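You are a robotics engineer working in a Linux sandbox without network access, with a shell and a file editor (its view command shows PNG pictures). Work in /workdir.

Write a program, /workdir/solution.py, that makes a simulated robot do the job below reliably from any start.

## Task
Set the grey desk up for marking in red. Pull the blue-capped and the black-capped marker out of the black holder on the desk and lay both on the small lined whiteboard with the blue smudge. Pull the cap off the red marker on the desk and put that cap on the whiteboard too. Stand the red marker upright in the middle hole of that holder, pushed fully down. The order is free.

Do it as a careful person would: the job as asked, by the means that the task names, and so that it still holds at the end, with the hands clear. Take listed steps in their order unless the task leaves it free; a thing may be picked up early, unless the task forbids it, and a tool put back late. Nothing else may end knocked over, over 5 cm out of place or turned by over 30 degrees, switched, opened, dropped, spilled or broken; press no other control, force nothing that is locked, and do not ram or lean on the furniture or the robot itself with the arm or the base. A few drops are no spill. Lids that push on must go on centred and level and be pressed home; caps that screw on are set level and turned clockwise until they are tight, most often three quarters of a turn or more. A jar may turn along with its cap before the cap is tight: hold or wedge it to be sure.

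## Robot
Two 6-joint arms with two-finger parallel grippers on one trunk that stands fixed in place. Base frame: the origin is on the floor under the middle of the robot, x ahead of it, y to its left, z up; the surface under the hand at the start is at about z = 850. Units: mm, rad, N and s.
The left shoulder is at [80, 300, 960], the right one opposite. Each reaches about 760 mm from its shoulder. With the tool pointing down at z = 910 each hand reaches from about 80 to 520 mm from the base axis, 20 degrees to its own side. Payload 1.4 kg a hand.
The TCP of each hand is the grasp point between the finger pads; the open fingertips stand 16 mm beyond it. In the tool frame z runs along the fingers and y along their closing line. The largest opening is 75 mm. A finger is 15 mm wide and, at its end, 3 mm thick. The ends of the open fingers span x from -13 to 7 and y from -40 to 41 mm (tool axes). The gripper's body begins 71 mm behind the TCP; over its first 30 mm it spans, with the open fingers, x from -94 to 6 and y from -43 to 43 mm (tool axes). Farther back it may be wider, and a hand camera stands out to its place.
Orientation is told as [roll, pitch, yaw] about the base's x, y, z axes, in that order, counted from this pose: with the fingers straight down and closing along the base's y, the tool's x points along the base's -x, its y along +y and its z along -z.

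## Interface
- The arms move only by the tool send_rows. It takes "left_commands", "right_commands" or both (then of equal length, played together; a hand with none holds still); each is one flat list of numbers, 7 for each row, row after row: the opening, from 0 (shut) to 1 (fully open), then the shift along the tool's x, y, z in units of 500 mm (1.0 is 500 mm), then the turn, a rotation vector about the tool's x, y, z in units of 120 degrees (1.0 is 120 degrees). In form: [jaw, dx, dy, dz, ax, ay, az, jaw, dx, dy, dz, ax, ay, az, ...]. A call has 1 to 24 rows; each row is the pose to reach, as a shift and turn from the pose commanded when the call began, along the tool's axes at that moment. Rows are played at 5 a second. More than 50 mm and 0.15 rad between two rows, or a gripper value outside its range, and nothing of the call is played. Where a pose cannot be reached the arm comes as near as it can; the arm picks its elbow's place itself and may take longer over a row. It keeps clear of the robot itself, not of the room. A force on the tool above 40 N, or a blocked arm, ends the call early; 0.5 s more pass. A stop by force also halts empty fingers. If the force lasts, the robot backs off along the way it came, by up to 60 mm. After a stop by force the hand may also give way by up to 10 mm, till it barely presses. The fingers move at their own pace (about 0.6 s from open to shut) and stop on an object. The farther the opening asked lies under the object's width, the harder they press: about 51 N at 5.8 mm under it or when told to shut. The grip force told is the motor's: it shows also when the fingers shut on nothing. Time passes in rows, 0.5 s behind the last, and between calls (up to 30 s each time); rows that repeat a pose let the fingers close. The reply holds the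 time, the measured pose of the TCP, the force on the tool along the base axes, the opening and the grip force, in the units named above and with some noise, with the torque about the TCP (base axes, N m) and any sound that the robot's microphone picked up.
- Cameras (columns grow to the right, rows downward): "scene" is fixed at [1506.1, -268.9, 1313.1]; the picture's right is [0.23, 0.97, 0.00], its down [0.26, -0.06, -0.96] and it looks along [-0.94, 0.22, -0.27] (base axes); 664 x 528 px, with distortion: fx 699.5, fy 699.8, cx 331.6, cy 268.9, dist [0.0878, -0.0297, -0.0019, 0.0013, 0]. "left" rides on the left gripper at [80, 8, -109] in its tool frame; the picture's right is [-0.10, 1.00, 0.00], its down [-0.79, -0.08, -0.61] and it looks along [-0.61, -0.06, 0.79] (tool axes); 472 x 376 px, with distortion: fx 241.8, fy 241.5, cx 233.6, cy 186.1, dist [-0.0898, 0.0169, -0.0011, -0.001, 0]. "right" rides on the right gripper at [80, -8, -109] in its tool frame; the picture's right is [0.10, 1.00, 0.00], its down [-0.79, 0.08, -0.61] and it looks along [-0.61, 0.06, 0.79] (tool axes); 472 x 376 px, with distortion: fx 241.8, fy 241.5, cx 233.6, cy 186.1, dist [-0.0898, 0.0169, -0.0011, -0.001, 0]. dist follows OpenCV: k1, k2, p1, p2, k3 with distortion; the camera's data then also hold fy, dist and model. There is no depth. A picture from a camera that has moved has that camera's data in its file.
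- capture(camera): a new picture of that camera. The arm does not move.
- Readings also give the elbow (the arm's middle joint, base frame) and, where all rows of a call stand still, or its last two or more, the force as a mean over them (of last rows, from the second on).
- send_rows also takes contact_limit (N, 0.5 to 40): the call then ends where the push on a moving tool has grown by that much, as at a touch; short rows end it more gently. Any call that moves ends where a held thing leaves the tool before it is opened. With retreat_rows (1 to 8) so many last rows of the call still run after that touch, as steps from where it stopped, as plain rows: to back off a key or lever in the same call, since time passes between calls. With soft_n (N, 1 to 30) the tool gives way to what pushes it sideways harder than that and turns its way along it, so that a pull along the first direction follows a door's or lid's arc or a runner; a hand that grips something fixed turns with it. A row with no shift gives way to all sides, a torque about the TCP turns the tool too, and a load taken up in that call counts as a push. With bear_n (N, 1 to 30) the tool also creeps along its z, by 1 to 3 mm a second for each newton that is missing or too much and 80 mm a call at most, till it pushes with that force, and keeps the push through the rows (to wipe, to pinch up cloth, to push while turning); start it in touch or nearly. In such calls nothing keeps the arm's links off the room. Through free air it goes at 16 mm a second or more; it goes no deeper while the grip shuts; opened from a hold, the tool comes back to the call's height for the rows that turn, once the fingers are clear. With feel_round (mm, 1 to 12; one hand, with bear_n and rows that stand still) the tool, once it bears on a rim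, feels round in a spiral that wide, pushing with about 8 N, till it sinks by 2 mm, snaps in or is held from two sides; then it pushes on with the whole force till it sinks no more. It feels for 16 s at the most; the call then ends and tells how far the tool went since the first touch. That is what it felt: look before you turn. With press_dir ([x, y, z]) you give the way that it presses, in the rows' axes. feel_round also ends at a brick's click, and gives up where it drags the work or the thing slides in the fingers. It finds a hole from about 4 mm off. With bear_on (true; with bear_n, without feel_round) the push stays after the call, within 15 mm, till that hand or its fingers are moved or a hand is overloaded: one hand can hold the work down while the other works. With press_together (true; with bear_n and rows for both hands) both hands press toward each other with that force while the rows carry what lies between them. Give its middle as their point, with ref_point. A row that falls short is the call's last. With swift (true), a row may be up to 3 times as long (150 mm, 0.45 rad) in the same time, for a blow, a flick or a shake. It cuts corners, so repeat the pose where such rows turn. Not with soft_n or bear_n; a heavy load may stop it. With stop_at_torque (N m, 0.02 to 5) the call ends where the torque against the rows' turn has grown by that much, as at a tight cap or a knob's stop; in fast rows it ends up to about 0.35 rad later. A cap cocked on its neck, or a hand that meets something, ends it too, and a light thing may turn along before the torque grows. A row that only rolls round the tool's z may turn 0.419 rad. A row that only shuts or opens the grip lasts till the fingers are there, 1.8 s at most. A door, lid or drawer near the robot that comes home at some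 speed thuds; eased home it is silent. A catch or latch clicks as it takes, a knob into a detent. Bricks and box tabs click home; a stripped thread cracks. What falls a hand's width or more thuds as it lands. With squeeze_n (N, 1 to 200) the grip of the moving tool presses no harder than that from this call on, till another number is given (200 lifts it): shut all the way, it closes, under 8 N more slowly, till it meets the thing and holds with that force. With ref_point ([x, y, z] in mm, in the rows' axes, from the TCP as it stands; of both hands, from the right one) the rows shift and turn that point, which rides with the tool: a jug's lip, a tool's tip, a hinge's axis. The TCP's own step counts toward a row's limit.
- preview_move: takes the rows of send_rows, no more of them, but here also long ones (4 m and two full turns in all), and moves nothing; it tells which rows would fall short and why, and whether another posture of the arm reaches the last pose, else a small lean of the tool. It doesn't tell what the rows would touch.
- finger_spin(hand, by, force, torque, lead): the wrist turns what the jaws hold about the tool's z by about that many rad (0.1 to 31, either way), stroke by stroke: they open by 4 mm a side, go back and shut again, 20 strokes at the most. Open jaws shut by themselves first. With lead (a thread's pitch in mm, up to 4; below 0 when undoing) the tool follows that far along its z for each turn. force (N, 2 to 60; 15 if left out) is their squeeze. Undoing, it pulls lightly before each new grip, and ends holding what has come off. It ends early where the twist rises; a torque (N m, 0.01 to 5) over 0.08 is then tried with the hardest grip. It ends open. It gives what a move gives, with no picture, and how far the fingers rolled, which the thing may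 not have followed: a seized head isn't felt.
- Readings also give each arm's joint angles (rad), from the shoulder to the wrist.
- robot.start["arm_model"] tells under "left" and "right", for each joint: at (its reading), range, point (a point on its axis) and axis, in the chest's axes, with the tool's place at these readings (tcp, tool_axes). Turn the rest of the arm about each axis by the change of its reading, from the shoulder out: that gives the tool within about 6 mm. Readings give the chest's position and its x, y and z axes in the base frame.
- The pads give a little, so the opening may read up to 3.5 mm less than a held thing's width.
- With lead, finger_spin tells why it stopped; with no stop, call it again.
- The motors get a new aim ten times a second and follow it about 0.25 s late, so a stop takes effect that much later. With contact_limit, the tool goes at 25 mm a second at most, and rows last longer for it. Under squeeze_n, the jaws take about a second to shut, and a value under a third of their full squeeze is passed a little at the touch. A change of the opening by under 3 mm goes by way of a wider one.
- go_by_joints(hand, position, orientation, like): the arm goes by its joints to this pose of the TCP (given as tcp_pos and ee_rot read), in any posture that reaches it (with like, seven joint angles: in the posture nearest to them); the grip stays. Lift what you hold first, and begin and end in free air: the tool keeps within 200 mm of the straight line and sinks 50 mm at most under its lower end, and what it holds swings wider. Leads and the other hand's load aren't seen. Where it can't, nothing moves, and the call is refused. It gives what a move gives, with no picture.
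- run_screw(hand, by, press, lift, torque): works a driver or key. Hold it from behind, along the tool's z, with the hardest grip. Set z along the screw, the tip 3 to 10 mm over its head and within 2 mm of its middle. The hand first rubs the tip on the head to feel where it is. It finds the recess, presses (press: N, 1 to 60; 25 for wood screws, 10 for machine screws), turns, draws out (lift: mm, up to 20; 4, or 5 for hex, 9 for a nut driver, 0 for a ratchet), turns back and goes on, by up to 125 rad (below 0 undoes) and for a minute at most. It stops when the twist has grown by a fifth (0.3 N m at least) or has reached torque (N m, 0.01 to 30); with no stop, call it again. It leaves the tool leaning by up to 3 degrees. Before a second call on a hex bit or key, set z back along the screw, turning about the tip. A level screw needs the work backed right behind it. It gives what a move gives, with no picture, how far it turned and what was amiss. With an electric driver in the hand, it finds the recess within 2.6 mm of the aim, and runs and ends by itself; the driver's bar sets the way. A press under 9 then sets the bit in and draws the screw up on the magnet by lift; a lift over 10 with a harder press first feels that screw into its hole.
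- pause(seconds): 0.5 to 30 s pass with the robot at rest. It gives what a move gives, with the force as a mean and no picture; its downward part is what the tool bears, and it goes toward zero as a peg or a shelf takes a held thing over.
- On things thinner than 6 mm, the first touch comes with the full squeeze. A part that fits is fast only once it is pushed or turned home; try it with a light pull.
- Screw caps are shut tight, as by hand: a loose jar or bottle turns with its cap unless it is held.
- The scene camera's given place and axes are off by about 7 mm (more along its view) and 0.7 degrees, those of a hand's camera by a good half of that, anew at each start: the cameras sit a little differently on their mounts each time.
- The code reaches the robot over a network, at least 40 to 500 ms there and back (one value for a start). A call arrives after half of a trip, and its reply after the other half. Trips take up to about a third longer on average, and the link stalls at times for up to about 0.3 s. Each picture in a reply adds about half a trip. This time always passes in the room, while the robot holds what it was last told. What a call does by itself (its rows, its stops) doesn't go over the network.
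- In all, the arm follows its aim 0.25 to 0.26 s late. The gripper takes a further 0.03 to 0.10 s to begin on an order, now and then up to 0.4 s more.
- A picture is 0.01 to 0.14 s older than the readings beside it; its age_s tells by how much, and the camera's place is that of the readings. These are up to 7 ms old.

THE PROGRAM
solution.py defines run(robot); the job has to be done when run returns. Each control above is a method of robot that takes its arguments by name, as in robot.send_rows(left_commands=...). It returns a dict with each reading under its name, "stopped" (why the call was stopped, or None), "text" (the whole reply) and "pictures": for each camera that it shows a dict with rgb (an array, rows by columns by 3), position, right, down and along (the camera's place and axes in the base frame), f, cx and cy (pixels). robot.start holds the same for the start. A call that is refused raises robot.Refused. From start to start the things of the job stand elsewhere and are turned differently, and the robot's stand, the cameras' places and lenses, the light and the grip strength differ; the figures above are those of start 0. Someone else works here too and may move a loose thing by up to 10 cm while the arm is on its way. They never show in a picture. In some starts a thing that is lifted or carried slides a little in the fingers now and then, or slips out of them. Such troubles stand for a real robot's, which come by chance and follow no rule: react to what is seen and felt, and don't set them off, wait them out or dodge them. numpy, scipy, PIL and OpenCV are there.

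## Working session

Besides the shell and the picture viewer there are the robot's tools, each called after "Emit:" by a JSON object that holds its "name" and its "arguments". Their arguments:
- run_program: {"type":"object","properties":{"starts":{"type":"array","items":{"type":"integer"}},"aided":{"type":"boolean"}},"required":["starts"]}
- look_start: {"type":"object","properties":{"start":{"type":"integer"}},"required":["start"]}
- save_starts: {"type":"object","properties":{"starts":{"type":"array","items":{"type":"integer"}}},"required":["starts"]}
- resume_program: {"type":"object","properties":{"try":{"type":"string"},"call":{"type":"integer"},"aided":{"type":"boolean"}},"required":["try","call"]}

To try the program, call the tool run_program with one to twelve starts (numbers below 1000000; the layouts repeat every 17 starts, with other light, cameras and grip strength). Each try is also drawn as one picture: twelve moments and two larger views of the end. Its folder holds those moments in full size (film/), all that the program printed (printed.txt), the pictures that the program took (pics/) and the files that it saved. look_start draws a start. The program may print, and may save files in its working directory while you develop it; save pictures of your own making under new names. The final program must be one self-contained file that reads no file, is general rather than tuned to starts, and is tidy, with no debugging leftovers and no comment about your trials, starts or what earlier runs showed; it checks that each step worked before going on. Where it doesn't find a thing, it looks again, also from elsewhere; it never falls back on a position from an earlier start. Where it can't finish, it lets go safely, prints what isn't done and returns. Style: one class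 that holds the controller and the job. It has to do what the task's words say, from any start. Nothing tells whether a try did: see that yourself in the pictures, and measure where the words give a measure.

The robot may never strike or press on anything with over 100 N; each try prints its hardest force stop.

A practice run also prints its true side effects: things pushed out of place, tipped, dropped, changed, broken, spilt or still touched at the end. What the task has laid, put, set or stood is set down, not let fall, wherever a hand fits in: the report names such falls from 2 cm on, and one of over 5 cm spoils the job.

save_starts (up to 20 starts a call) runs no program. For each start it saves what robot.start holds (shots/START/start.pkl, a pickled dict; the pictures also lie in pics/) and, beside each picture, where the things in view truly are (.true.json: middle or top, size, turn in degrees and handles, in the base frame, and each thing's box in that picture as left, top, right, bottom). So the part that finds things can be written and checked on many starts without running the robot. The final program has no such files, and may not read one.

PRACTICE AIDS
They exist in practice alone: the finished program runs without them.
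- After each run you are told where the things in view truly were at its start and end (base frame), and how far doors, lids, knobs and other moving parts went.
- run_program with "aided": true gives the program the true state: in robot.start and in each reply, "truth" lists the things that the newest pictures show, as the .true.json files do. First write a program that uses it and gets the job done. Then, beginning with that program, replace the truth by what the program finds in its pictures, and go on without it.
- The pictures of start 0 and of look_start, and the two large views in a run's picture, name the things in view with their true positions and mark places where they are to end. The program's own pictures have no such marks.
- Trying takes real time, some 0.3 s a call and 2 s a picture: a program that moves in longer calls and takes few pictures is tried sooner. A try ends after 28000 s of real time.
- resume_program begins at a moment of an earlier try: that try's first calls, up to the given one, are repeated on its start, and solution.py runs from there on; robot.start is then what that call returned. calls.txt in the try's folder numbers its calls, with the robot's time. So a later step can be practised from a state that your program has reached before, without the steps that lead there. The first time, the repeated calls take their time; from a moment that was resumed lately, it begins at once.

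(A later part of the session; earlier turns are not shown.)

```bash
cd /workdir; sed -n 900,1381p dev/core.py
```

```text
        return mark > 0.78

    def see_lying(self, view, thing, spot, reach):
        """The pose of a marker or the cap that lies within `reach` of a spot, or None."""
        model, flat = self.model(thing), facing(direction(0), UP)
        pose, mark = search(marker_score(view, *model), (np.r_[spot[:2], DESK + 9], flat), [*reach, 22, 6, 6, 180],
                            int(15 * reach[0] * reach[1]))
        prior = np.r_[pose[0][:2], DESK + 9], facing(unit(pose[1][:, 2] * [1, 1, 0]), UP)
        fit = fit_edges([view], marker_outline(*model), [pose], prior, [99, 99, 6, 2, 2, 30], slack=view.tilt)
        DEBUG.say('lying', thing, mark, fit.match, fit.pose[0], fit.pose[1][:, 2])  # DBG
        return fit if mark * fit.match > 0.38 else None

    def find(self, thing):
        """Looks for a thing in the holder and all over the desk, and notes where it stands or lies.

        Gives its pose if it lies loose, not in a hole or well on the whiteboard.
        """
        self.find_holder()
        doubted, self.doubted = self.doubted == thing, None
        if not doubted and self.see_standing(self.look('scene'), thing):
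            return None
        first = self.last_seen.get(thing, np.r_[self.holder[0][:2] - [70, 0], DESK])
        for spot, view in self.survey(first, [hand for hand in OTHER if not self.held[hand]]):
            fit = self.see_lying(view, thing, spot, (180, 240))
            if fit:
                self.holes.pop(thing, None)
                self.last_seen[thing] = fit.pose[0]
                over = thing != 'red' and self.board and board_margin(self.board, fit.pose[0][None]) > -40
                board = over and see(view, BOARD, self.board)
                if board and board_margin(board, placed(spine(thing), *fit.seen[0])) > 3:
                    self.laid[thing] = (placed(spine(thing), *fit.seen[0]) - board[0]) @ board[1]
                    return None
                return fit.pose
            if self.see_standing(view, thing):
                return None
        raise RuntimeError(f'{thing} was not found')

    def check_grip(self, hand):
        """Looks how the held thing sits in the fingers now. It has only slid far if that fits clearly better."""
        view, model = in_frame(self.look(hand), *self.pose(hand)), self.model(self.held[hand])
        known = self.grip[hand][0] * [1, 0, 1], facing(unit(self.grip[hand][1][:, 2] * [1, 0, 1]), UP)
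        pose, mark = search(marker_score(view, *model, close=True), known, [30, 1, 12, 0, 30, 1.5])
        stayed, slid = (fit_edges([view], marker_outline(*model), [start], known, sigma) for start, sigma
                        in ((known, [5, 0.7, 2, 1, 3, 1]), (pose, [15, 0.7, 4, 1, 10, 1])))
        fit = slid if mark > 0.55 and slid.match > stayed.match + 0.07 else stayed
        DEBUG.say('grip', self.held[hand], mark, stayed.match, slid.match, fit.pose[0], fit.pose[1][:, 2], 'was', known[0], known[1][:, 2], 'slid', slid.pose[0], slid.pose[1][:, 2])  # DBG
        if fit.match > 0.3:
            self.grip[hand] = fit.pose

    def close_in(self, hand, model, pose, grip, heading, stand_offs, spread, sigma):
        """Brings the open fingers round a marker, with a look at each stand-off.

        Gives the marker's pose and the tool's pose for the grip.
        """
        views, starts, prior, skew = [], [], pose, np.eye(3)
        goal = hand_pose(grip, pose[0], pose[1][:, 2], heading)
        for back, rise in stand_offs:
            if views:
                self.steer(hand, stood_off(goal, back, rise))
            else:
                self.travel(hand, stood_off(goal, back, rise))
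            view = self.look(hand)
            expected = view.pivot + skew @ (pose[0] - view.pivot), skew @ pose[1]
            start, mark = search(marker_score(view, *model, close=bool(views)), expected,
                                 [14, 14, 10, 6, 6, 6] if views else spread)
            views.append(view)
            fit = max((fit_edges(views, marker_outline(*model), starts + [guess], prior, sigma, slack=view.tilt)
                       for guess in [start] + [expected] * bool(starts)), key=attrgetter('match'))
            DEBUG.say('close_in', model[0], mark, fit.match, fit.pose[0], fit.pose[1][:, 2], 'skew', np.degrees(rotvec_of(fit.skew)))  # DBG
            jumped = len(views) > 1 and np.linalg.norm(fit.pose[0] - pose[0]) > 12
            if mark * fit.match < (0.2 if len(views) > 1 else 0.36) or jumped:
                raise RuntimeError(f'{model[0]} is not where it was seen')
            pose, skew, starts = fit.pose, fit.skew, fit.seen
            origin, axes = hand_pose(grip, pose[0], pose[1][:, 2], heading)
            goal = origin, skew @ axes
        return pose, goal

    # ------------------------------------------------------------ taking and laying

    def pull(self, hand, thing):
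        """Pulls a marker straight up out of the holder by its barrel; tells whether it is in reach."""
        self.park(OTHER[hand])
        self.set_gap(hand, 42)
        pose, stand_offs = self.in_hole(self.holes[thing]), ((100, 45), (45, 0), (0, 0))
        options = [(grip_at(along, 9, lean), direction(self.bearing(hand, pose[0]) + swing), abs(swing) / 2 + 2 * along)
                   for along, lean in ((0, 18), (4, 12), (8, 7)) for swing in range(-60, 61, 10)]
        plan = self.choose_grip(hand, pose, options, stand_offs + ((0, 55), (55, 55)), 20, ignore=thing)
        if plan is None:
            return False
        self.doubted, self.last_seen[thing] = thing, pose[0]
        _, goal = self.close_in(hand, self.model(thing, standing=True), pose, *plan, stand_offs,
                                [25, 25, 15, 5, 5, 0], [20, 20, 6, 1.5, 1.5, 1])
        self.steer(hand, goal, within=2)
        self.seize(hand, thing, plan[0])
        self.doubted = None
        del self.holes[thing]
        self.steer(hand, stood_off(self.pose(hand), 0, HOLE_DEPTH + 25), step=8)
        self.steer(hand, stood_off(self.pose(hand), 55))
        return True

    def pick(self, hand, thing, pose, ways, leans):
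        """Picks a lying thing up from above, with the fingertips down on the surface; tells whether it is in reach."""
        self.park(OTHER[hand])
        self.set_gap(hand, 30)
        options = [(grip_at(0 if thing == 'cap' else 3, 10, lean, way), from_above(pose[1][:, 2], np.array(roll)),
                    roll ** 2 / 15 + abs(lean - leans[0]) + 10 * (way < 0))
                   for way, lean, roll in product(ways, leans, range(-36, 37, 4))]
        plan = self.choose_grip(hand, pose, options, ((0, 0), (40, 0)), 18)
        if plan is None:
            return False
        seen, goal = self.close_in(hand, self.model(thing), pose, *plan, ((45, 0), (12, 0)),
                                   [25, 25, 15, 6, 6, 15], [30, 30, 6, 2, 2, 30])
        self.last_seen[thing] = seen[0]
        self.steer(hand, stood_off(goal, 7), within=2)
        self.set_gap(hand, 21)
        self.touch_down(hand, 20)
        self.seize(hand, thing, plan[0])
        self.steer(hand, stood_off(self.pose(hand), 35))
        return True

    def take(self, thing, pose, hands):
        """Takes a thing that lies at a pose, or else stands in the holder, with the first free hand that can."""
        for hand in hands:
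            if not self.held[hand] and (self.pick(hand, thing, pose, (1, -1), (8, 16, 25, 0)) if pose else
                                        self.pull(hand, thing)):
                return
        raise RuntimeError(f'no free hand reaches {thing}')

    def plan_lay(self, hand, spots, cost_of, dip):
        """The best way to lay the held thing, dipping so, at one of the spots: (its pose, the tool's pose) or None."""
        picks, bearings, rolls = np.array(list(product(range(len(spots)), range(0, 360, 10), range(-24, 25, 8)))).T
        line, axes = spine(self.held[hand]), direction(bearings, dip)
        origins = spots[picks] + line[-1] * abs(np.sin(np.radians(dip)))
        tool = hand_pose(self.grip[hand], origins, axes, from_above(axes, rolls))
        now, shoulder = self.pose(hand), self.arms[hand].points[0]
        outward = unit((tool[0] - shoulder) * [1, 1, 0])
        stretch = ((tool[0] - shoulder) * outward).sum(1) - 300 * (tool[1][:, :, 2] * outward).sum(1)
        twist = angle_between(tool[1][:, :, 0], -outward)
        cost = (cost_of(placed(line, origins, facing(axes, UP))) + rolls ** 2 / 20 + twist / 10 +
                np.maximum(stretch - 415, 0) + np.maximum(twist - 100, 0) + np.maximum(390 - tool[0][:, 0], 0) / 2)
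        if now[1][2, 2] < -0.8:
            cost += np.linalg.norm(tool[0] - now[0], axis=1) / 5 + angle_between(tool[1][:, :, 0], now[1][:, 0]) / 5
        order = np.argsort(cost)
        for batch in (order[:150], order[150:6000:20]):
            best = self.choose(hand, (tool[0][batch], tool[1][batch]), cost[batch], ((0, 0), (0, 35)), room=30)
            if best is not None:
                best = batch[best]
                return (origins[best], facing(axes[best], UP)), (tool[0][best], tool[1][best])
        return None

    def plan_on_board(self, hand, dip):
        others = [placed(points, *self.board) for points in self.laid.values()]

        def cost_of(points):
            margin, apart = board_margin(self.board, points), np.full(len(points), np.inf)
            for other in others:
                apart = np.minimum(apart, np.linalg.norm(points[:, :, None] - other, axis=-1).min((1, 2)))
            cost = (2 * np.maximum(50 - margin, 0) + 2 * np.maximum(48 - apart, 0) +
                    np.linalg.norm(points.mean(1) - self.board[0], axis=1) / 10)
            return np.where((margin > 18) & (apart > 28), cost, np.inf)

        grid = np.array(list(product(np.arange(-105, 106, 15.0), np.arange(-75, 76, 15.0), [CAP_R])))
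        return self.plan_lay(hand, placed(grid, *self.board), cost_of, dip)

    def plan_on_desk(self, hand, dip):
        """A place between the arms, with the tail where the right hand wants it."""
        def cost_of(points):
            middle, axis = points.mean(1), points[:, -1] - points[:, 0]
            wanted = np.array([420, 30 if hand == 'right' and self.held[hand] != 'red' else -40, DESK])
            return np.linalg.norm(middle - wanted, axis=1) / 3 + angle_between(axis, direction(45)) / 2

        grid = np.array(list(product(np.arange(400, 481, 20.0), np.arange(-260, 141, 20.0), [DESK + CAP_R])))
        return self.plan_lay(hand, grid, cost_of, dip)

    def lay(self, hand, on_board):
        """Lays the held thing down flat, on the whiteboard if asked and within reach; tells whether it lies there."""
        thing = self.held[hand]
        self.park(OTHER[hand])
        for _ in range(4):
            if on_board:
                self.find_board()
            self.check_grip(hand)
            for dip in (0, 10, -10, 20, -20):
                plan = self.plan_on_board(hand, dip) if on_board else None
                pose, goal = plan or self.plan_on_desk(hand, dip) or (None, None)
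                if goal:
                    break
            else:
                raise RuntimeError(f'there is no room to lay {thing} down')
            origin, axes = self.pose(hand)
            if np.linalg.norm(origin - goal[0]) < 55 and np.linalg.norm(rotvec_of(axes.T @ goal[1])) < 0.25:
                break
            self.travel(hand, stood_off(goal, 0, 35))
        self.steer(hand, stood_off(goal, 0, 14))
        if not self.touch_down(hand, 44):
            raise RuntimeError(f'{thing} did not touch down')
        self.release(hand, 24)
        self.last_seen[thing] = pose[0]
        if plan:
            self.laid[thing] = (placed(spine(thing), *pose) - self.board[0]) @ self.board[1]
        self.steer(hand, stood_off(self.pose(hand), 35))
        return bool(plan)

    # ------------------------------------------------------------ the steps of the job

    def prepare(self):
        for thing in ('blue', 'black'):
            self.find(thing)
        for hand in ('right', 'left'):
            self.calibrate_wrist(hand)
        self.calibrate_scene()

    def hand_with(self, thing):
        return next((hand for hand in OTHER if self.held[hand] == thing), None)

    def put_on_board(self, thing):
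        """Lays a thing on the whiteboard, by way of the desk if the hand that reaches it does not reach the board."""
        for _ in range(3):
            if not self.hand_with(thing):
                self.find_board()
                pose = self.find(thing)
                if thing in self.laid:
                    return
                self.take(thing, pose, ('left', 'right'))
            if self.lay(self.hand_with(thing), on_board=True):
                return
        raise RuntimeError(f'no hand brings {thing} to the whiteboard')

    def red_grip_is_good(self):
        origin, axis = self.grip['right'][0], self.grip['right'][1][:, 2]
        along = MIDDLE - origin[0] / axis[0]
        return axis[0] < 0 and 60 < along < 94 and 0 < np.degrees(np.arcsin(-axis[2])) < 35

    def hold_red(self):
        """Gets the red marker into the right hand with its tail on the camera's side, laying it down anew if need be."""
        for _ in range(4):
            hand = self.hand_with('red')
            if hand:
                self.check_grip(hand)
                if hand == 'right' and self.red_grip_is_good():
                    return
                self.lay(hand, on_board=False)
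            pose = self.find('red')
            if not (pose and self.pick('right', 'red', pose, [1], (15, 21, 9))):
                self.take('red', pose, ('right', 'left'))
        raise RuntimeError('the red marker does not sit well in the right hand')

    def uncap(self):
        """The right hand holds the red marker upright and the left one pulls the cap off it."""
        self.hold_red()
        self.park('left')
        self.set_gap('left', 36)
        spots = np.array(list(product((450.0, 410, 370), (0, -60, 60), (DESK + 230, DESK + 270))))
        poses = hand_pose(self.grip['right'], spots, UP, np.tile(direction(70), (len(spots), 1)))
        best = self.choose('right', poses, np.abs(spots - spots[0]).sum(1) / 4, ((0, 0), (0, -130)), room=50) or 0
        self.travel('right', (poses[0][best], poses[1][best]))
        self.check_grip('right')
        origin, axes = self.pose('right')
        pose = origin + axes @ self.grip['right'][0], axes @ self.grip['right'][1]
        _, goal = self.close_in('left', self.model('red'), pose, grip_at(53, 6, 5), direction(-65),
                                ((100, -35), (45, 0), (0, 0)), [30, 30, 25, 9, 9, 0], [15, 15, 15, 4, 4, 1])
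        self.steer('left', goal, within=2)
        self.seize('left', 'cap', grip_at(2, 6, 5))
        try:
            self.pull_apart(pose[1][:, 2])
        except RuntimeError:
            self.sort_out_red()
            raise
        self.capped = False
        self.steer('left', stood_off(self.pose('left'), 70))

    def pull_apart(self, axis):
        """Pulls the hands apart along the marker, harder each time, until the cap comes off."""
        def apart():
            return (self.pose('left')[0] - self.pose('right')[0]) @ axis

        before, rest = apart(), {hand: self.motors[hand].aim for hand in OTHER}
        per_newton = {'left': self.pushing('left', axis), 'right': self.pushing('right', -axis)}
        for force in (14, 18, 22, 0):
            try:
                self.play({hand: np.linspace(self.motors[hand].aim, rest[hand] + force * per_newton[hand], 17)[1:]
                           for hand in OTHER})
            except RuntimeError:
                if not (all(self.held.values()) and 'blocked' in str(self.reading['stopped'])):
                    raise
            DEBUG.say('pull', force, apart() - before)  # DBG
            if apart() > before + 45:
                return
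        raise RuntimeError('the cap does not come off')

    def sort_out_red(self):
        """After a pull that went wrong, looks whether the cap is off and which hand has what."""
        if self.held['left'] and self.held['right']:
            self.release('left', 36)
            return
        hand = 'left' if self.held['left'] else 'right'
        if self.held[hand]:
            view = in_frame(self.look(hand), *self.pose(hand))
            whole = grip_at(53, 6, 5) if hand == 'left' else self.grip[hand]
            rest = (self.grip[hand], ['cap']) if hand == 'left' else (whole, ['plug', 'barrel', 'neck'])
            marks = [search(marker_score(view, 'red', parts), grip, [25, 1, 12, 0, 25, 1.5])[1]
                     for grip, parts in ((whole, ['barrel', 'cap']), rest)]
            self.capped = marks[0] > 0.7 or (hand == 'right' and marks[0] > marks[1])
            if self.capped:
                self.held[hand], self.grip[hand] = 'red', whole
                self.last_seen.pop('cap', None)

    def sight_red(self, expected, spread, standing=False):
        """The red marker's tail and axis about the middle hole, from the left hand's and the scene's camera."""
        views, model = [], self.model('red', standing)
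        for camera in ('scene', 'left'):
            view = self.look(camera)
            holder = see(view, HOLDER, self.holder)
            if holder:
                views.append(in_frame(view, *holder))
            elif camera == 'left':
                raise RuntimeError('the left hand does not see the holder')
        origin, axes = self.holder
        prior = (expected - origin) @ axes + MIDDLE * UP, np.eye(3)
        scores = [marker_score(view, *model) for view in views]
        pose, mark = search(lambda *poses: np.mean([score(*poses) for score in scores], 0), prior,
                            [spread, spread, spread, 9, 9, 0], 40000)
        fit = fit_edges(views, marker_outline(*model), [pose] * len(views), prior, [30, 30, 30, 6, 6, 1])
        axis = fit.pose[1][:, 2]
        DEBUG.say('sight', len(views), mark, fit.match, 'tail', axes @ (fit.pose[0] - MIDDLE * axis), 'axis', axes @ axis, 'c66', axes @ (fit.pose[0] - 5 * axis))  # DBG
        if mark < 0.6 or fit.match < 0.3:
            raise RuntimeError('the red marker does not show at the holder')
        return axes @ (fit.pose[0] - MIDDLE * axis), axes @ axis

    def watch_holder(self):
        """Sets the left hand's camera beside the holder, looking across the right hand's line; each time elsewhere."""
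        self.set_gap('left', FULL_GAP)
        swings, distance = np.roll([-15, -30, 0, 15], -self.watches), 280 + 20 * (self.watches % 3)
        self.watches += 1
        if not self.aim_camera('left', self.holder[0], distance, (34, 28, 40, 22), swings):
            raise RuntimeError('the left hand cannot see the holder')

    def stand_red(self):
        """Brings the red marker's tail over the middle hole by sight, lowers it in and pushes it down."""
        if not self.hand_with('red') and self.find('red') is None and self.check_red():
            return
        self.hold_red()
        self.find_holder()
        swings = np.arange(-50, 51, 10.0)
        poses = hand_pose(self.grip['right'], self.holder[0] + MIDDLE * UP, UP,
                          direction(self.bearing('right', self.holder[0]) + swings))
        self.park('left')
        best = self.choose('right', poses, np.abs(swings) / 2, ((0, 40), (0, 12)), room=10)
        if best is None:
            raise RuntimeError('the right hand cannot reach the holder')
        self.travel('right', (poses[0][best] + 40 * UP, poses[1][best]))
        self.watch_holder()
        tail = self.grip['right'][0] - MIDDLE * self.grip['right'][1][:, 2]

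        def tail_at(pose):
            return pose[0] + pose[1] @ tail

        def line_up(expected, spread):
            """The tool's pose that has the marker upright with its tail in the hole's mouth."""
            offset, axis = self.sight_red(self.holder[0] + expected, spread)
            pose = self.pose('right')
            axes = turn(np.cross(axis, UP) * (angle_between(axis, UP) > 1.2)) @ pose[1]
            return tail_at(pose) - offset - axes @ tail, axes

        def off(seat):
            return tail_at(self.pose('right')) - tail_at(seat)

        seat = line_up(tail_at(self.pose('right')) - self.holder[0], 30)
        for _ in range(5):
            self.steer('right', stood_off(seat, 0, 17), step=8)
            seat = line_up(off(seat), 15)
            for height in (11, 7, 4, 3.3, 2.6, 2):
                self.steer('right', stood_off(seat, 0, height), step=3)
                if height <= 4 and np.linalg.norm(off(seat)[:2]) < 0.9:
                    break
            self.steer('right', stood_off(seat, 0, -7), step=2.5, loaded=True)
            DEBUG.say('entered', off(seat))  # DBG
            if off(seat)[2] < -3.5:
                break
        else:
            raise RuntimeError('the red marker does not go into the hole')
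        self.steer('right', stood_off(seat, 0, 10 - HOLE_DEPTH), step=4, loaded=True)
        self.touch_down('right', 20)
        motors = self.motors['right']
        rest = self.joints['right'] + motors.bias
        for aim in (rest + DEAD_BAND * motors.drag + self.pushing('right', -5 * UP), rest):
            self.play({'right': np.linspace(motors.aim, aim, 4)})
        offset, _ = self.sight_red(self.holder[0] + off(seat), 10, standing=True)
        if offset[2] > 6 - HOLE_DEPTH:
            raise RuntimeError('the red marker does not go fully down')
        self.release('right', 34)
        self.holes['red'], self.seated = 0.0, True
        self.steer('right', stood_off(self.pose('right'), 60, 5))

    def check_red(self):
        """Looks whether the red marker stands upright and fully down in the middle hole."""
        self.park('right')
        self.find_holder()
        if 'left' in self.parked:
            self.watch_holder()
        self.seated = False
        offset, axis = self.sight_red(self.holder[0] - HOLE_DEPTH * UP + self.holes['red'] * self.holder[1][:, 1], 12,
                                      standing=True)
        self.seated = offset[2] < 4 - HOLE_DEPTH and np.linalg.norm(offset[:2]) < 8 and angle_between(axis, UP) < 10
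        return self.seated

    def check_board(self):
        """Looks at the whiteboard and forgets each thing that does not lie on it."""
        self.find_board()
        unseen = set(self.laid)
        for _, view in islice(self.survey(self.board[0]), 2):
            board = see(view, BOARD, self.board)
            for thing in sorted(unseen) if board else []:
                fit = self.see_lying(view, thing, board[0], (150, 150))
                if fit and board_margin(board, placed(spine(thing), *fit.seen[0])) > 3:
                    unseen.remove(thing)
            if not unseen:
                break
        for thing in unseen:
            del self.laid[thing]

    def check(self):
        self.check_red()
        self.check_board()
        self.checked = True

    def steps(self):
        """The steps of the job in their order: name, whether it is done, whether it can begin, how to do it."""
        laying = [(f'lay {thing} on the whiteboard', thing in self.laid, thing != 'cap' or not self.capped,
                   partial(self.put_on_board, thing)) for thing in ('blue', 'black', 'cap')]
        cleared = not any(thing in self.holes or self.hand_with(thing) for thing in ('blue', 'black'))
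        steps = [*laying[:2], ('pull the cap off red', not self.capped, cleared, self.uncap), laying[2],
                 ('stand red in the middle hole', self.seated, not self.capped, self.stand_red)]
        done = all(step[1] for step in steps)
        return steps + [('check the desk', done and self.checked, done, self.check)]

    def back_off(self):
        """Takes each hand that is near something away from it: up with a load, back without."""
        for hand in OTHER:
            pose = self.pose(hand)
            if min(self.clearance(hand, *pose)) < 35:
                moves = [(0, 45), (20, 45), (0, 25)] if self.held[hand] else [(50, 10), (50, 35), (30, 0), (0, 40)]
                goals = [stood_off(pose, *move) for move in moves]
                best = self.choose(hand, tuple(map(np.array, zip(*goals))), range(len(goals)), room=0)
                try:
                    self.steer(hand, goals[best or 0], step=10)
                except (RuntimeError, self.robot.Refused) as trouble:
                    print(f'Could not back off: {trouble}.')

    def attempt(self, name, step):
        try:
            DEBUG.say('=====', name)  # DBG
            step()
        except (RuntimeError, self.robot.Refused) as trouble:
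            print(f'Could not {name}: {trouble}.')
            self.back_off()

    def let_go(self, things):
        for thing in things:
            if self.hand_with(thing):
                self.attempt(f'put {thing} down', partial(self.lay, self.hand_with(thing), on_board=False))

    def run(self):
        for hand in OTHER:
            self.calibrate_camera(hand)
        self.attempt('get to know the desk', self.prepare)
        for _, index in product(range(4), range(len(self.steps()))):
            for _ in range(3):
                name, done, ready, step = self.steps()[index]
                if ready and not done:
                    self.checked = False
                    self.attempt(name, step)
            self.let_go(['blue', 'black'] + ['cap'] * (name == 'lay cap on the whiteboard'))
        self.let_go(['cap', 'red'])
        for hand in OTHER:
            self.attempt(f'take the {hand} hand away', partial(self.park, hand))
        undone = [name for name, done, _, _ in self.steps() if not done]
        print('Not done: ' + '; '.join(undone) + '.' if undone else 'The desk is set up.')


def run(robot):
    DeskSetter(robot).run()
```

```bash
cd /workdir; cp dev/core.py dev/core_v6.py; cat dev/tail.py; cat dev/ed.py; cat dev/sh.py; cat dev/off.py; cat dev/replay.py; cat dev/rp.py; ls runs | tail -30
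```

```text
# ======================================================= development harness
import pickle as _pk, time as _tm, os as _os, traceback as _tb
np.set_printoptions(precision=2, suppress=True, linewidth=200)
_LAYOUT = {(463, 185): 0, (468, 86): 1, (442, 252): 2, (466, 182): 4, (471, 255): 5, (465, 188): 6, (438, 208): 7, (471, 176): 8, (458, 159): 9, (472, 159): 10, (470, 229): 11, (467, 208): 12, (456, 301): 13, (543, 171): 14, (397, 108): 15, (478, 258): 16}
class _Debug:
    n = 0; draw = None; rob = None
    out = None
    def put(s, *a): print(*a, file=s.out, flush=True)
    def say(s, *a):
        s.put('[%d]' % s.n, *[('%.2f' % x if isinstance(x, (float, np.floating)) else np.round(x, 2) if isinstance(x, list) else x) for x in a])
    def fit(s, views, outline, poses, seen, match):
        if s.draw: s.draw(s.n, views, outline, poses, seen, match)
DEBUG = _Debug()
class _Proxy:
    def __init__(s, r):
        s.r = r; s.start = r.start; s.Refused = r.Refused; s.log = [('start', {}, r.start)]; s.prev = {}; s.t0 = _tm.time()
        s.truth(r.start); s.faults = []; s.D = None
        b = [t for t in r.start.get('truth') or [] if t['name'] == 'lap whiteboard' and 'centre' in t]
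        if b and getattr(r, 'replay', False) is not True: s.faults = [list(f) for f in FAULTS.get(_LAYOUT.get(tuple(int(x) for x in b[0]['centre'][:2])), [])]
    def inject(s, k):
        import inspect
        stack = [f.function for f in inspect.stack(0)]
        f = s.faults[0]; thing, where, nth, share = f
        hand = s.D.hand_with(thing.replace('open ', ''))
        if not hand or hand + '_commands' not in k or not all(w in stack for w in where.split()) or (thing == 'open red' and s.D.capped): return
        f[2] -= 1
        if f[2] >= 0: return
        rows = np.array(k[hand + '_commands']).reshape(-1, 7); j = int(round(share * (len(rows) - 1)))
        rows = np.vstack([rows] + [rows[-1:]] * max(min(j + 5, 24) - len(rows), 0)); j = min(j, len(rows) - 5)
        rows[j:j + 2, 0] = 0.35; k[hand + '_commands'] = rows.ravel().tolist(); s.faults.pop(0)
        print('   FAULT [%d]' % (DEBUG.n + 1), thing, where, nth, share)
    def truth(s, o):
        names = ('blue marker', 'black marker', 'red marker', 'desk marker holder', 'lap whiteboard', 'marker cap')
        T = [t for t in o.get('truth') or [] if t['name'] in names and 'centre' in t]
        for t in T:
            key = (t['name'], tuple(t['centre']))
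            if t['name'] == 'marker cap' and any(u['name'].endswith('marker') and 50 < np.linalg.norm(np.subtract(u['centre'], t['centre'])) < 60 for u in T): continue
            old = s.prev.get(t['name'])
            if old is None or np.linalg.norm(np.subtract(old, t['centre'])) > 1.9:
                DEBUG.put('        T', t['name'], t['centre'], 'yaw', t['yaw'], 'tilt', t['tilt']); s.prev[t['name']] = t['centre']
    def __getattr__(s, name):
        def call(**k):
            if name == 'send_rows' and s.faults: s.inject(k)
            o = getattr(s.r, name)(**k); s.log.append((name, k, o)); DEBUG.n = len(s.log) - 1
            for l in o['text'].split('\n'):
                if l and not l.startswith(('left_', 'right_', 'chest', 't:', 'taken')) and 'joints allow' not in l and 'stops so far' not in l: print('   !! [%d]' % DEBUG.n, l[:150])
            s.truth(o)
            if len(s.log) > 900: raise SystemError('too many calls')
            return o
        return call
def run(robot):
    import builtins
    DEBUG.out = open('debug.txt', 'w')
    def both(*a, **k):
        builtins.print(*a, **k)
        if 'file' not in k: builtins.print(*a, file=DEBUG.out)
    globals()['print'] = both
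    p = _Proxy(robot)
    try: p.D = DeskSetter(p); p.D.run()
    except Exception: print(_tb.format_exc())
    finally:
        print('calls', len(p.log), 'pictures', sum(n == 'capture' for n, k, o in p.log), 'real s', round(_tm.time() - p.t0), 'cpu', round(_tm.process_time()))
        if getattr(robot, 'replay', False) is not True: _pk.dump(p.log, open('log.pkl', 'wb'))
s=open('/workdir/dev/core.py').read()
def rep(a,b,n=1):
    global s
    assert s.count(a)==n,(a,s.count(a))
    s=s.replace(a,b)
def between(a,b,new):
    """replaces from the start of a up to (not including) b"""
    global s
    assert s.count(a)==1,(a,s.count(a))
    i=s.index(a); j=s.index(b,i+len(a)); s=s[:i]+new+s[j:]
def save(): open('/workdir/dev/core.py','w').write(s)
"""sh.py START calls [scale] [cols]: shows the pictures of these calls"""
import sys,glob,pickle,cv2,numpy as np
a=sys.argv[1]; run=sorted(glob.glob('/workdir/runs/*_start%s'%a))[-1] if '_' not in a else '/workdir/runs/'+a
L=pickle.load(open(run+'/log.pkl','rb')); S=float(sys.argv[3]) if len(sys.argv)>3 else 1; cols=int(sys.argv[4]) if len(sys.argv)>4 else 3
ims=[]
for n in map(int,sys.argv[2].split(',')):
    for c,p in L[n][2]['pictures'].items():
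        im=cv2.resize(p['rgb'],(int(472*S),int(376*S)),interpolation=cv2.INTER_AREA if S<1.4 else cv2.INTER_CUBIC); cv2.putText(im,'%d %s'%(n,c),(3,14),0,0.5,(255,0,255),1); ims.append(im)
h,w=ims[0].shape[:2]; M=np.zeros(((len(ims)+cols-1)//cols*h,cols*w,3),np.uint8)
for k,i in enumerate(ims): M[k//cols*h:k//cols*h+h,k%cols*w:k%cols*w+w]=i
cv2.imwrite('/tmp/a.png',M[...,::-1])
import sys, pickle, json, numpy as np, importlib.util, cv2
src=open('/workdir/dev/core.py').read()+open('/workdir/dev/tail.py').read()
exec(compile(src,'/workdir/solution.py','exec'))
from logs import *
class Fake:
    Refused=type('Refused',(Exception,),{}); replay=True
    def __init__(s,st): s.start=st
def setup(s):
    st,tr=shot(s); D=DeskSetter(Fake(st))
    h=np.array(thing(tr,'desk marker holder')[0]['centre'])
    D.holder=(np.array([h[0],h[1]-11.5,HOLDER_TOP]),np.eye(3))
    b=thing(tr,'lap whiteboard')[0]; D.board=(np.r_[b['centre'][:2],BOARD_TOP],facing(UP,direction(b['yaw'])))
    for hd in OTHER: D.mount[hd]=(np.array([80,8*(1 if hd=='left' else -1),-109.]),np.eye(3))
    return D,tr
def sheet(ims,cols,out='/tmp/a.png'):
    h=max(i.shape[0] for i in ims); w=max(i.shape[1] for i in ims)
    M=np.zeros(((len(ims)+cols-1)//cols*h,cols*w,3),np.uint8)
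    for k,i in enumerate(ims): M[k//cols*h:k//cols*h+i.shape[0],k%cols*w:k%cols*w+i.shape[1]]=i
    cv2.imwrite(out,M[...,::-1])
def label(im,t): cv2.putText(im,t,(3,14),0,0.45,(255,0,255),1); return im
"""replay.py RUN [first last]: runs core.py on a try's log and draws the fits of these calls"""
from off import *
import off
import glob
run=sorted(glob.glob('/workdir/runs/*_start%s'%sys.argv[1]))[-1]
L=pickle.load(open(run+'/log.pkl','rb'))
want=[int(a) for a in sys.argv[2].split(',')] if len(sys.argv)>2 else []
S=float(sys.argv[3]) if len(sys.argv)>3 else 2
ims=[]
def draw(n,views,outline,poses,seen,match):
    if n not in want: return
    for v,e,p in list(zip(views,seen,poses))[-2:]:
        im=cv2.resize((255*(v.rgb/255.)**.7).astype(np.uint8),None,fx=S,fy=S,interpolation=cv2.INTER_CUBIC)
        uv=pixels(v,placed(e.points,*p))
        for u,w in zip(uv,e.strength): cv2.circle(im,tuple(np.int32(np.round((u+.5)*S-.5))),1,(0,255,0) if w>.3 else (255,0,255),-1)
        c=np.clip((np.median(uv,0)*S).astype(int),[300,280],[im.shape[1]-300,im.shape[0]-280])
        ims.append(label(np.ascontiguousarray(im[max(c[1]-280,0):c[1]+280,max(c[0]-300,0):c[0]+300]),'%d %.2f'%(n,match)))
DEBUG.draw=draw
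class Replay(Fake):
    i=0
    def __getattr__(s,name):
        def call(**k):
            s.i+=1
            if s.i>=len(L) or L[s.i][0]!=name or (name=='capture' and L[s.i][1]!=k) or (want and s.i>max(want)): raise KeyboardInterrupt
            return L[s.i][2]
        return call
try: DeskSetter(off._Proxy(Replay(L[0][2]))).run()
except KeyboardInterrupt: print('ended at',DEBUG.n)
if ims: sheet(ims,3)
"""rp.py [scale] START:calls[:outline] ... : best fit of each outline at these calls, whole picture"""
from off import *
import off, glob
S=float(sys.argv[1]); ims=[]
for arg in sys.argv[2:]:
    st,calls,*kind=arg.split(':'); want=[int(a) for a in calls.split(',')]
    run=sorted(glob.glob('/workdir/runs/*_start%s'%st))[-1]
    L=pickle.load(open(run+'/log.pkl','rb')); best={}
    def draw(n,views,outline,poses,seen,match):
        for v,e,p in zip(views,seen,poses):
            for k in want:
                if L[k][0]=='capture' and any(v.rgb is q['rgb'] for q in L[k][2]['pictures'].values()):
                    key=(k,outline.__name__)
                    if match>best.get(key,(0,))[0]: best[key]=(match,pixels(v,placed(e.points,*p)),e.strength)
    DEBUG.draw=draw; DEBUG.out=open('/dev/null','w')
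    class Replay(Fake):
        i=0
        def __getattr__(s,name):
            def call(**k):
                s.i+=1
                if s.i>=len(L) or L[s.i][0]!=name or (name=='capture' and L[s.i][1]!=k) or s.i>max(want)+1: raise KeyboardInterrupt
                return L[s.i][2]
            return call
    try: DeskSetter(off._Proxy(Replay(L[0][2]))).run()
    except KeyboardInterrupt: print('ended at',DEBUG.n)
    for k in want:
        rgb=next(iter(L[k][2]['pictures'].values()))['rgb']; s=S*472/rgb.shape[1]
        im=cv2.resize(rgb,None,fx=s,fy=s,interpolation=cv2.INTER_CUBIC); t='%s:%d'%(st,k)
        for (kk,name),(m,uv,w) in best.items():
            if kk==k:
                t+=' %s %.2f'%(name[:5],m)
                for u,x in zip(uv,w): cv2.circle(im,tuple(np.int32(np.round((u+.5)*s-.5))),1,(0,200,0) if x>.3 else (255,0,255),-1)
        ims.append(label(im,t))
sheet(ims,3)
016_start112
016_start113
016_start114
016_start115
016_start116
016_start117
016_start118
016_start119
016_start120
016_start121
017_start1001
017_start10019
017_start11021
017_start12023
017_start2003
017_start3005
017_start4007
017_start5009
017_start6011
017_start7013
017_start8015
017_start9017
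018_start136
018_start137
018_start138
018_start140
018_start141
018_start142
018_start143
018_start144
```

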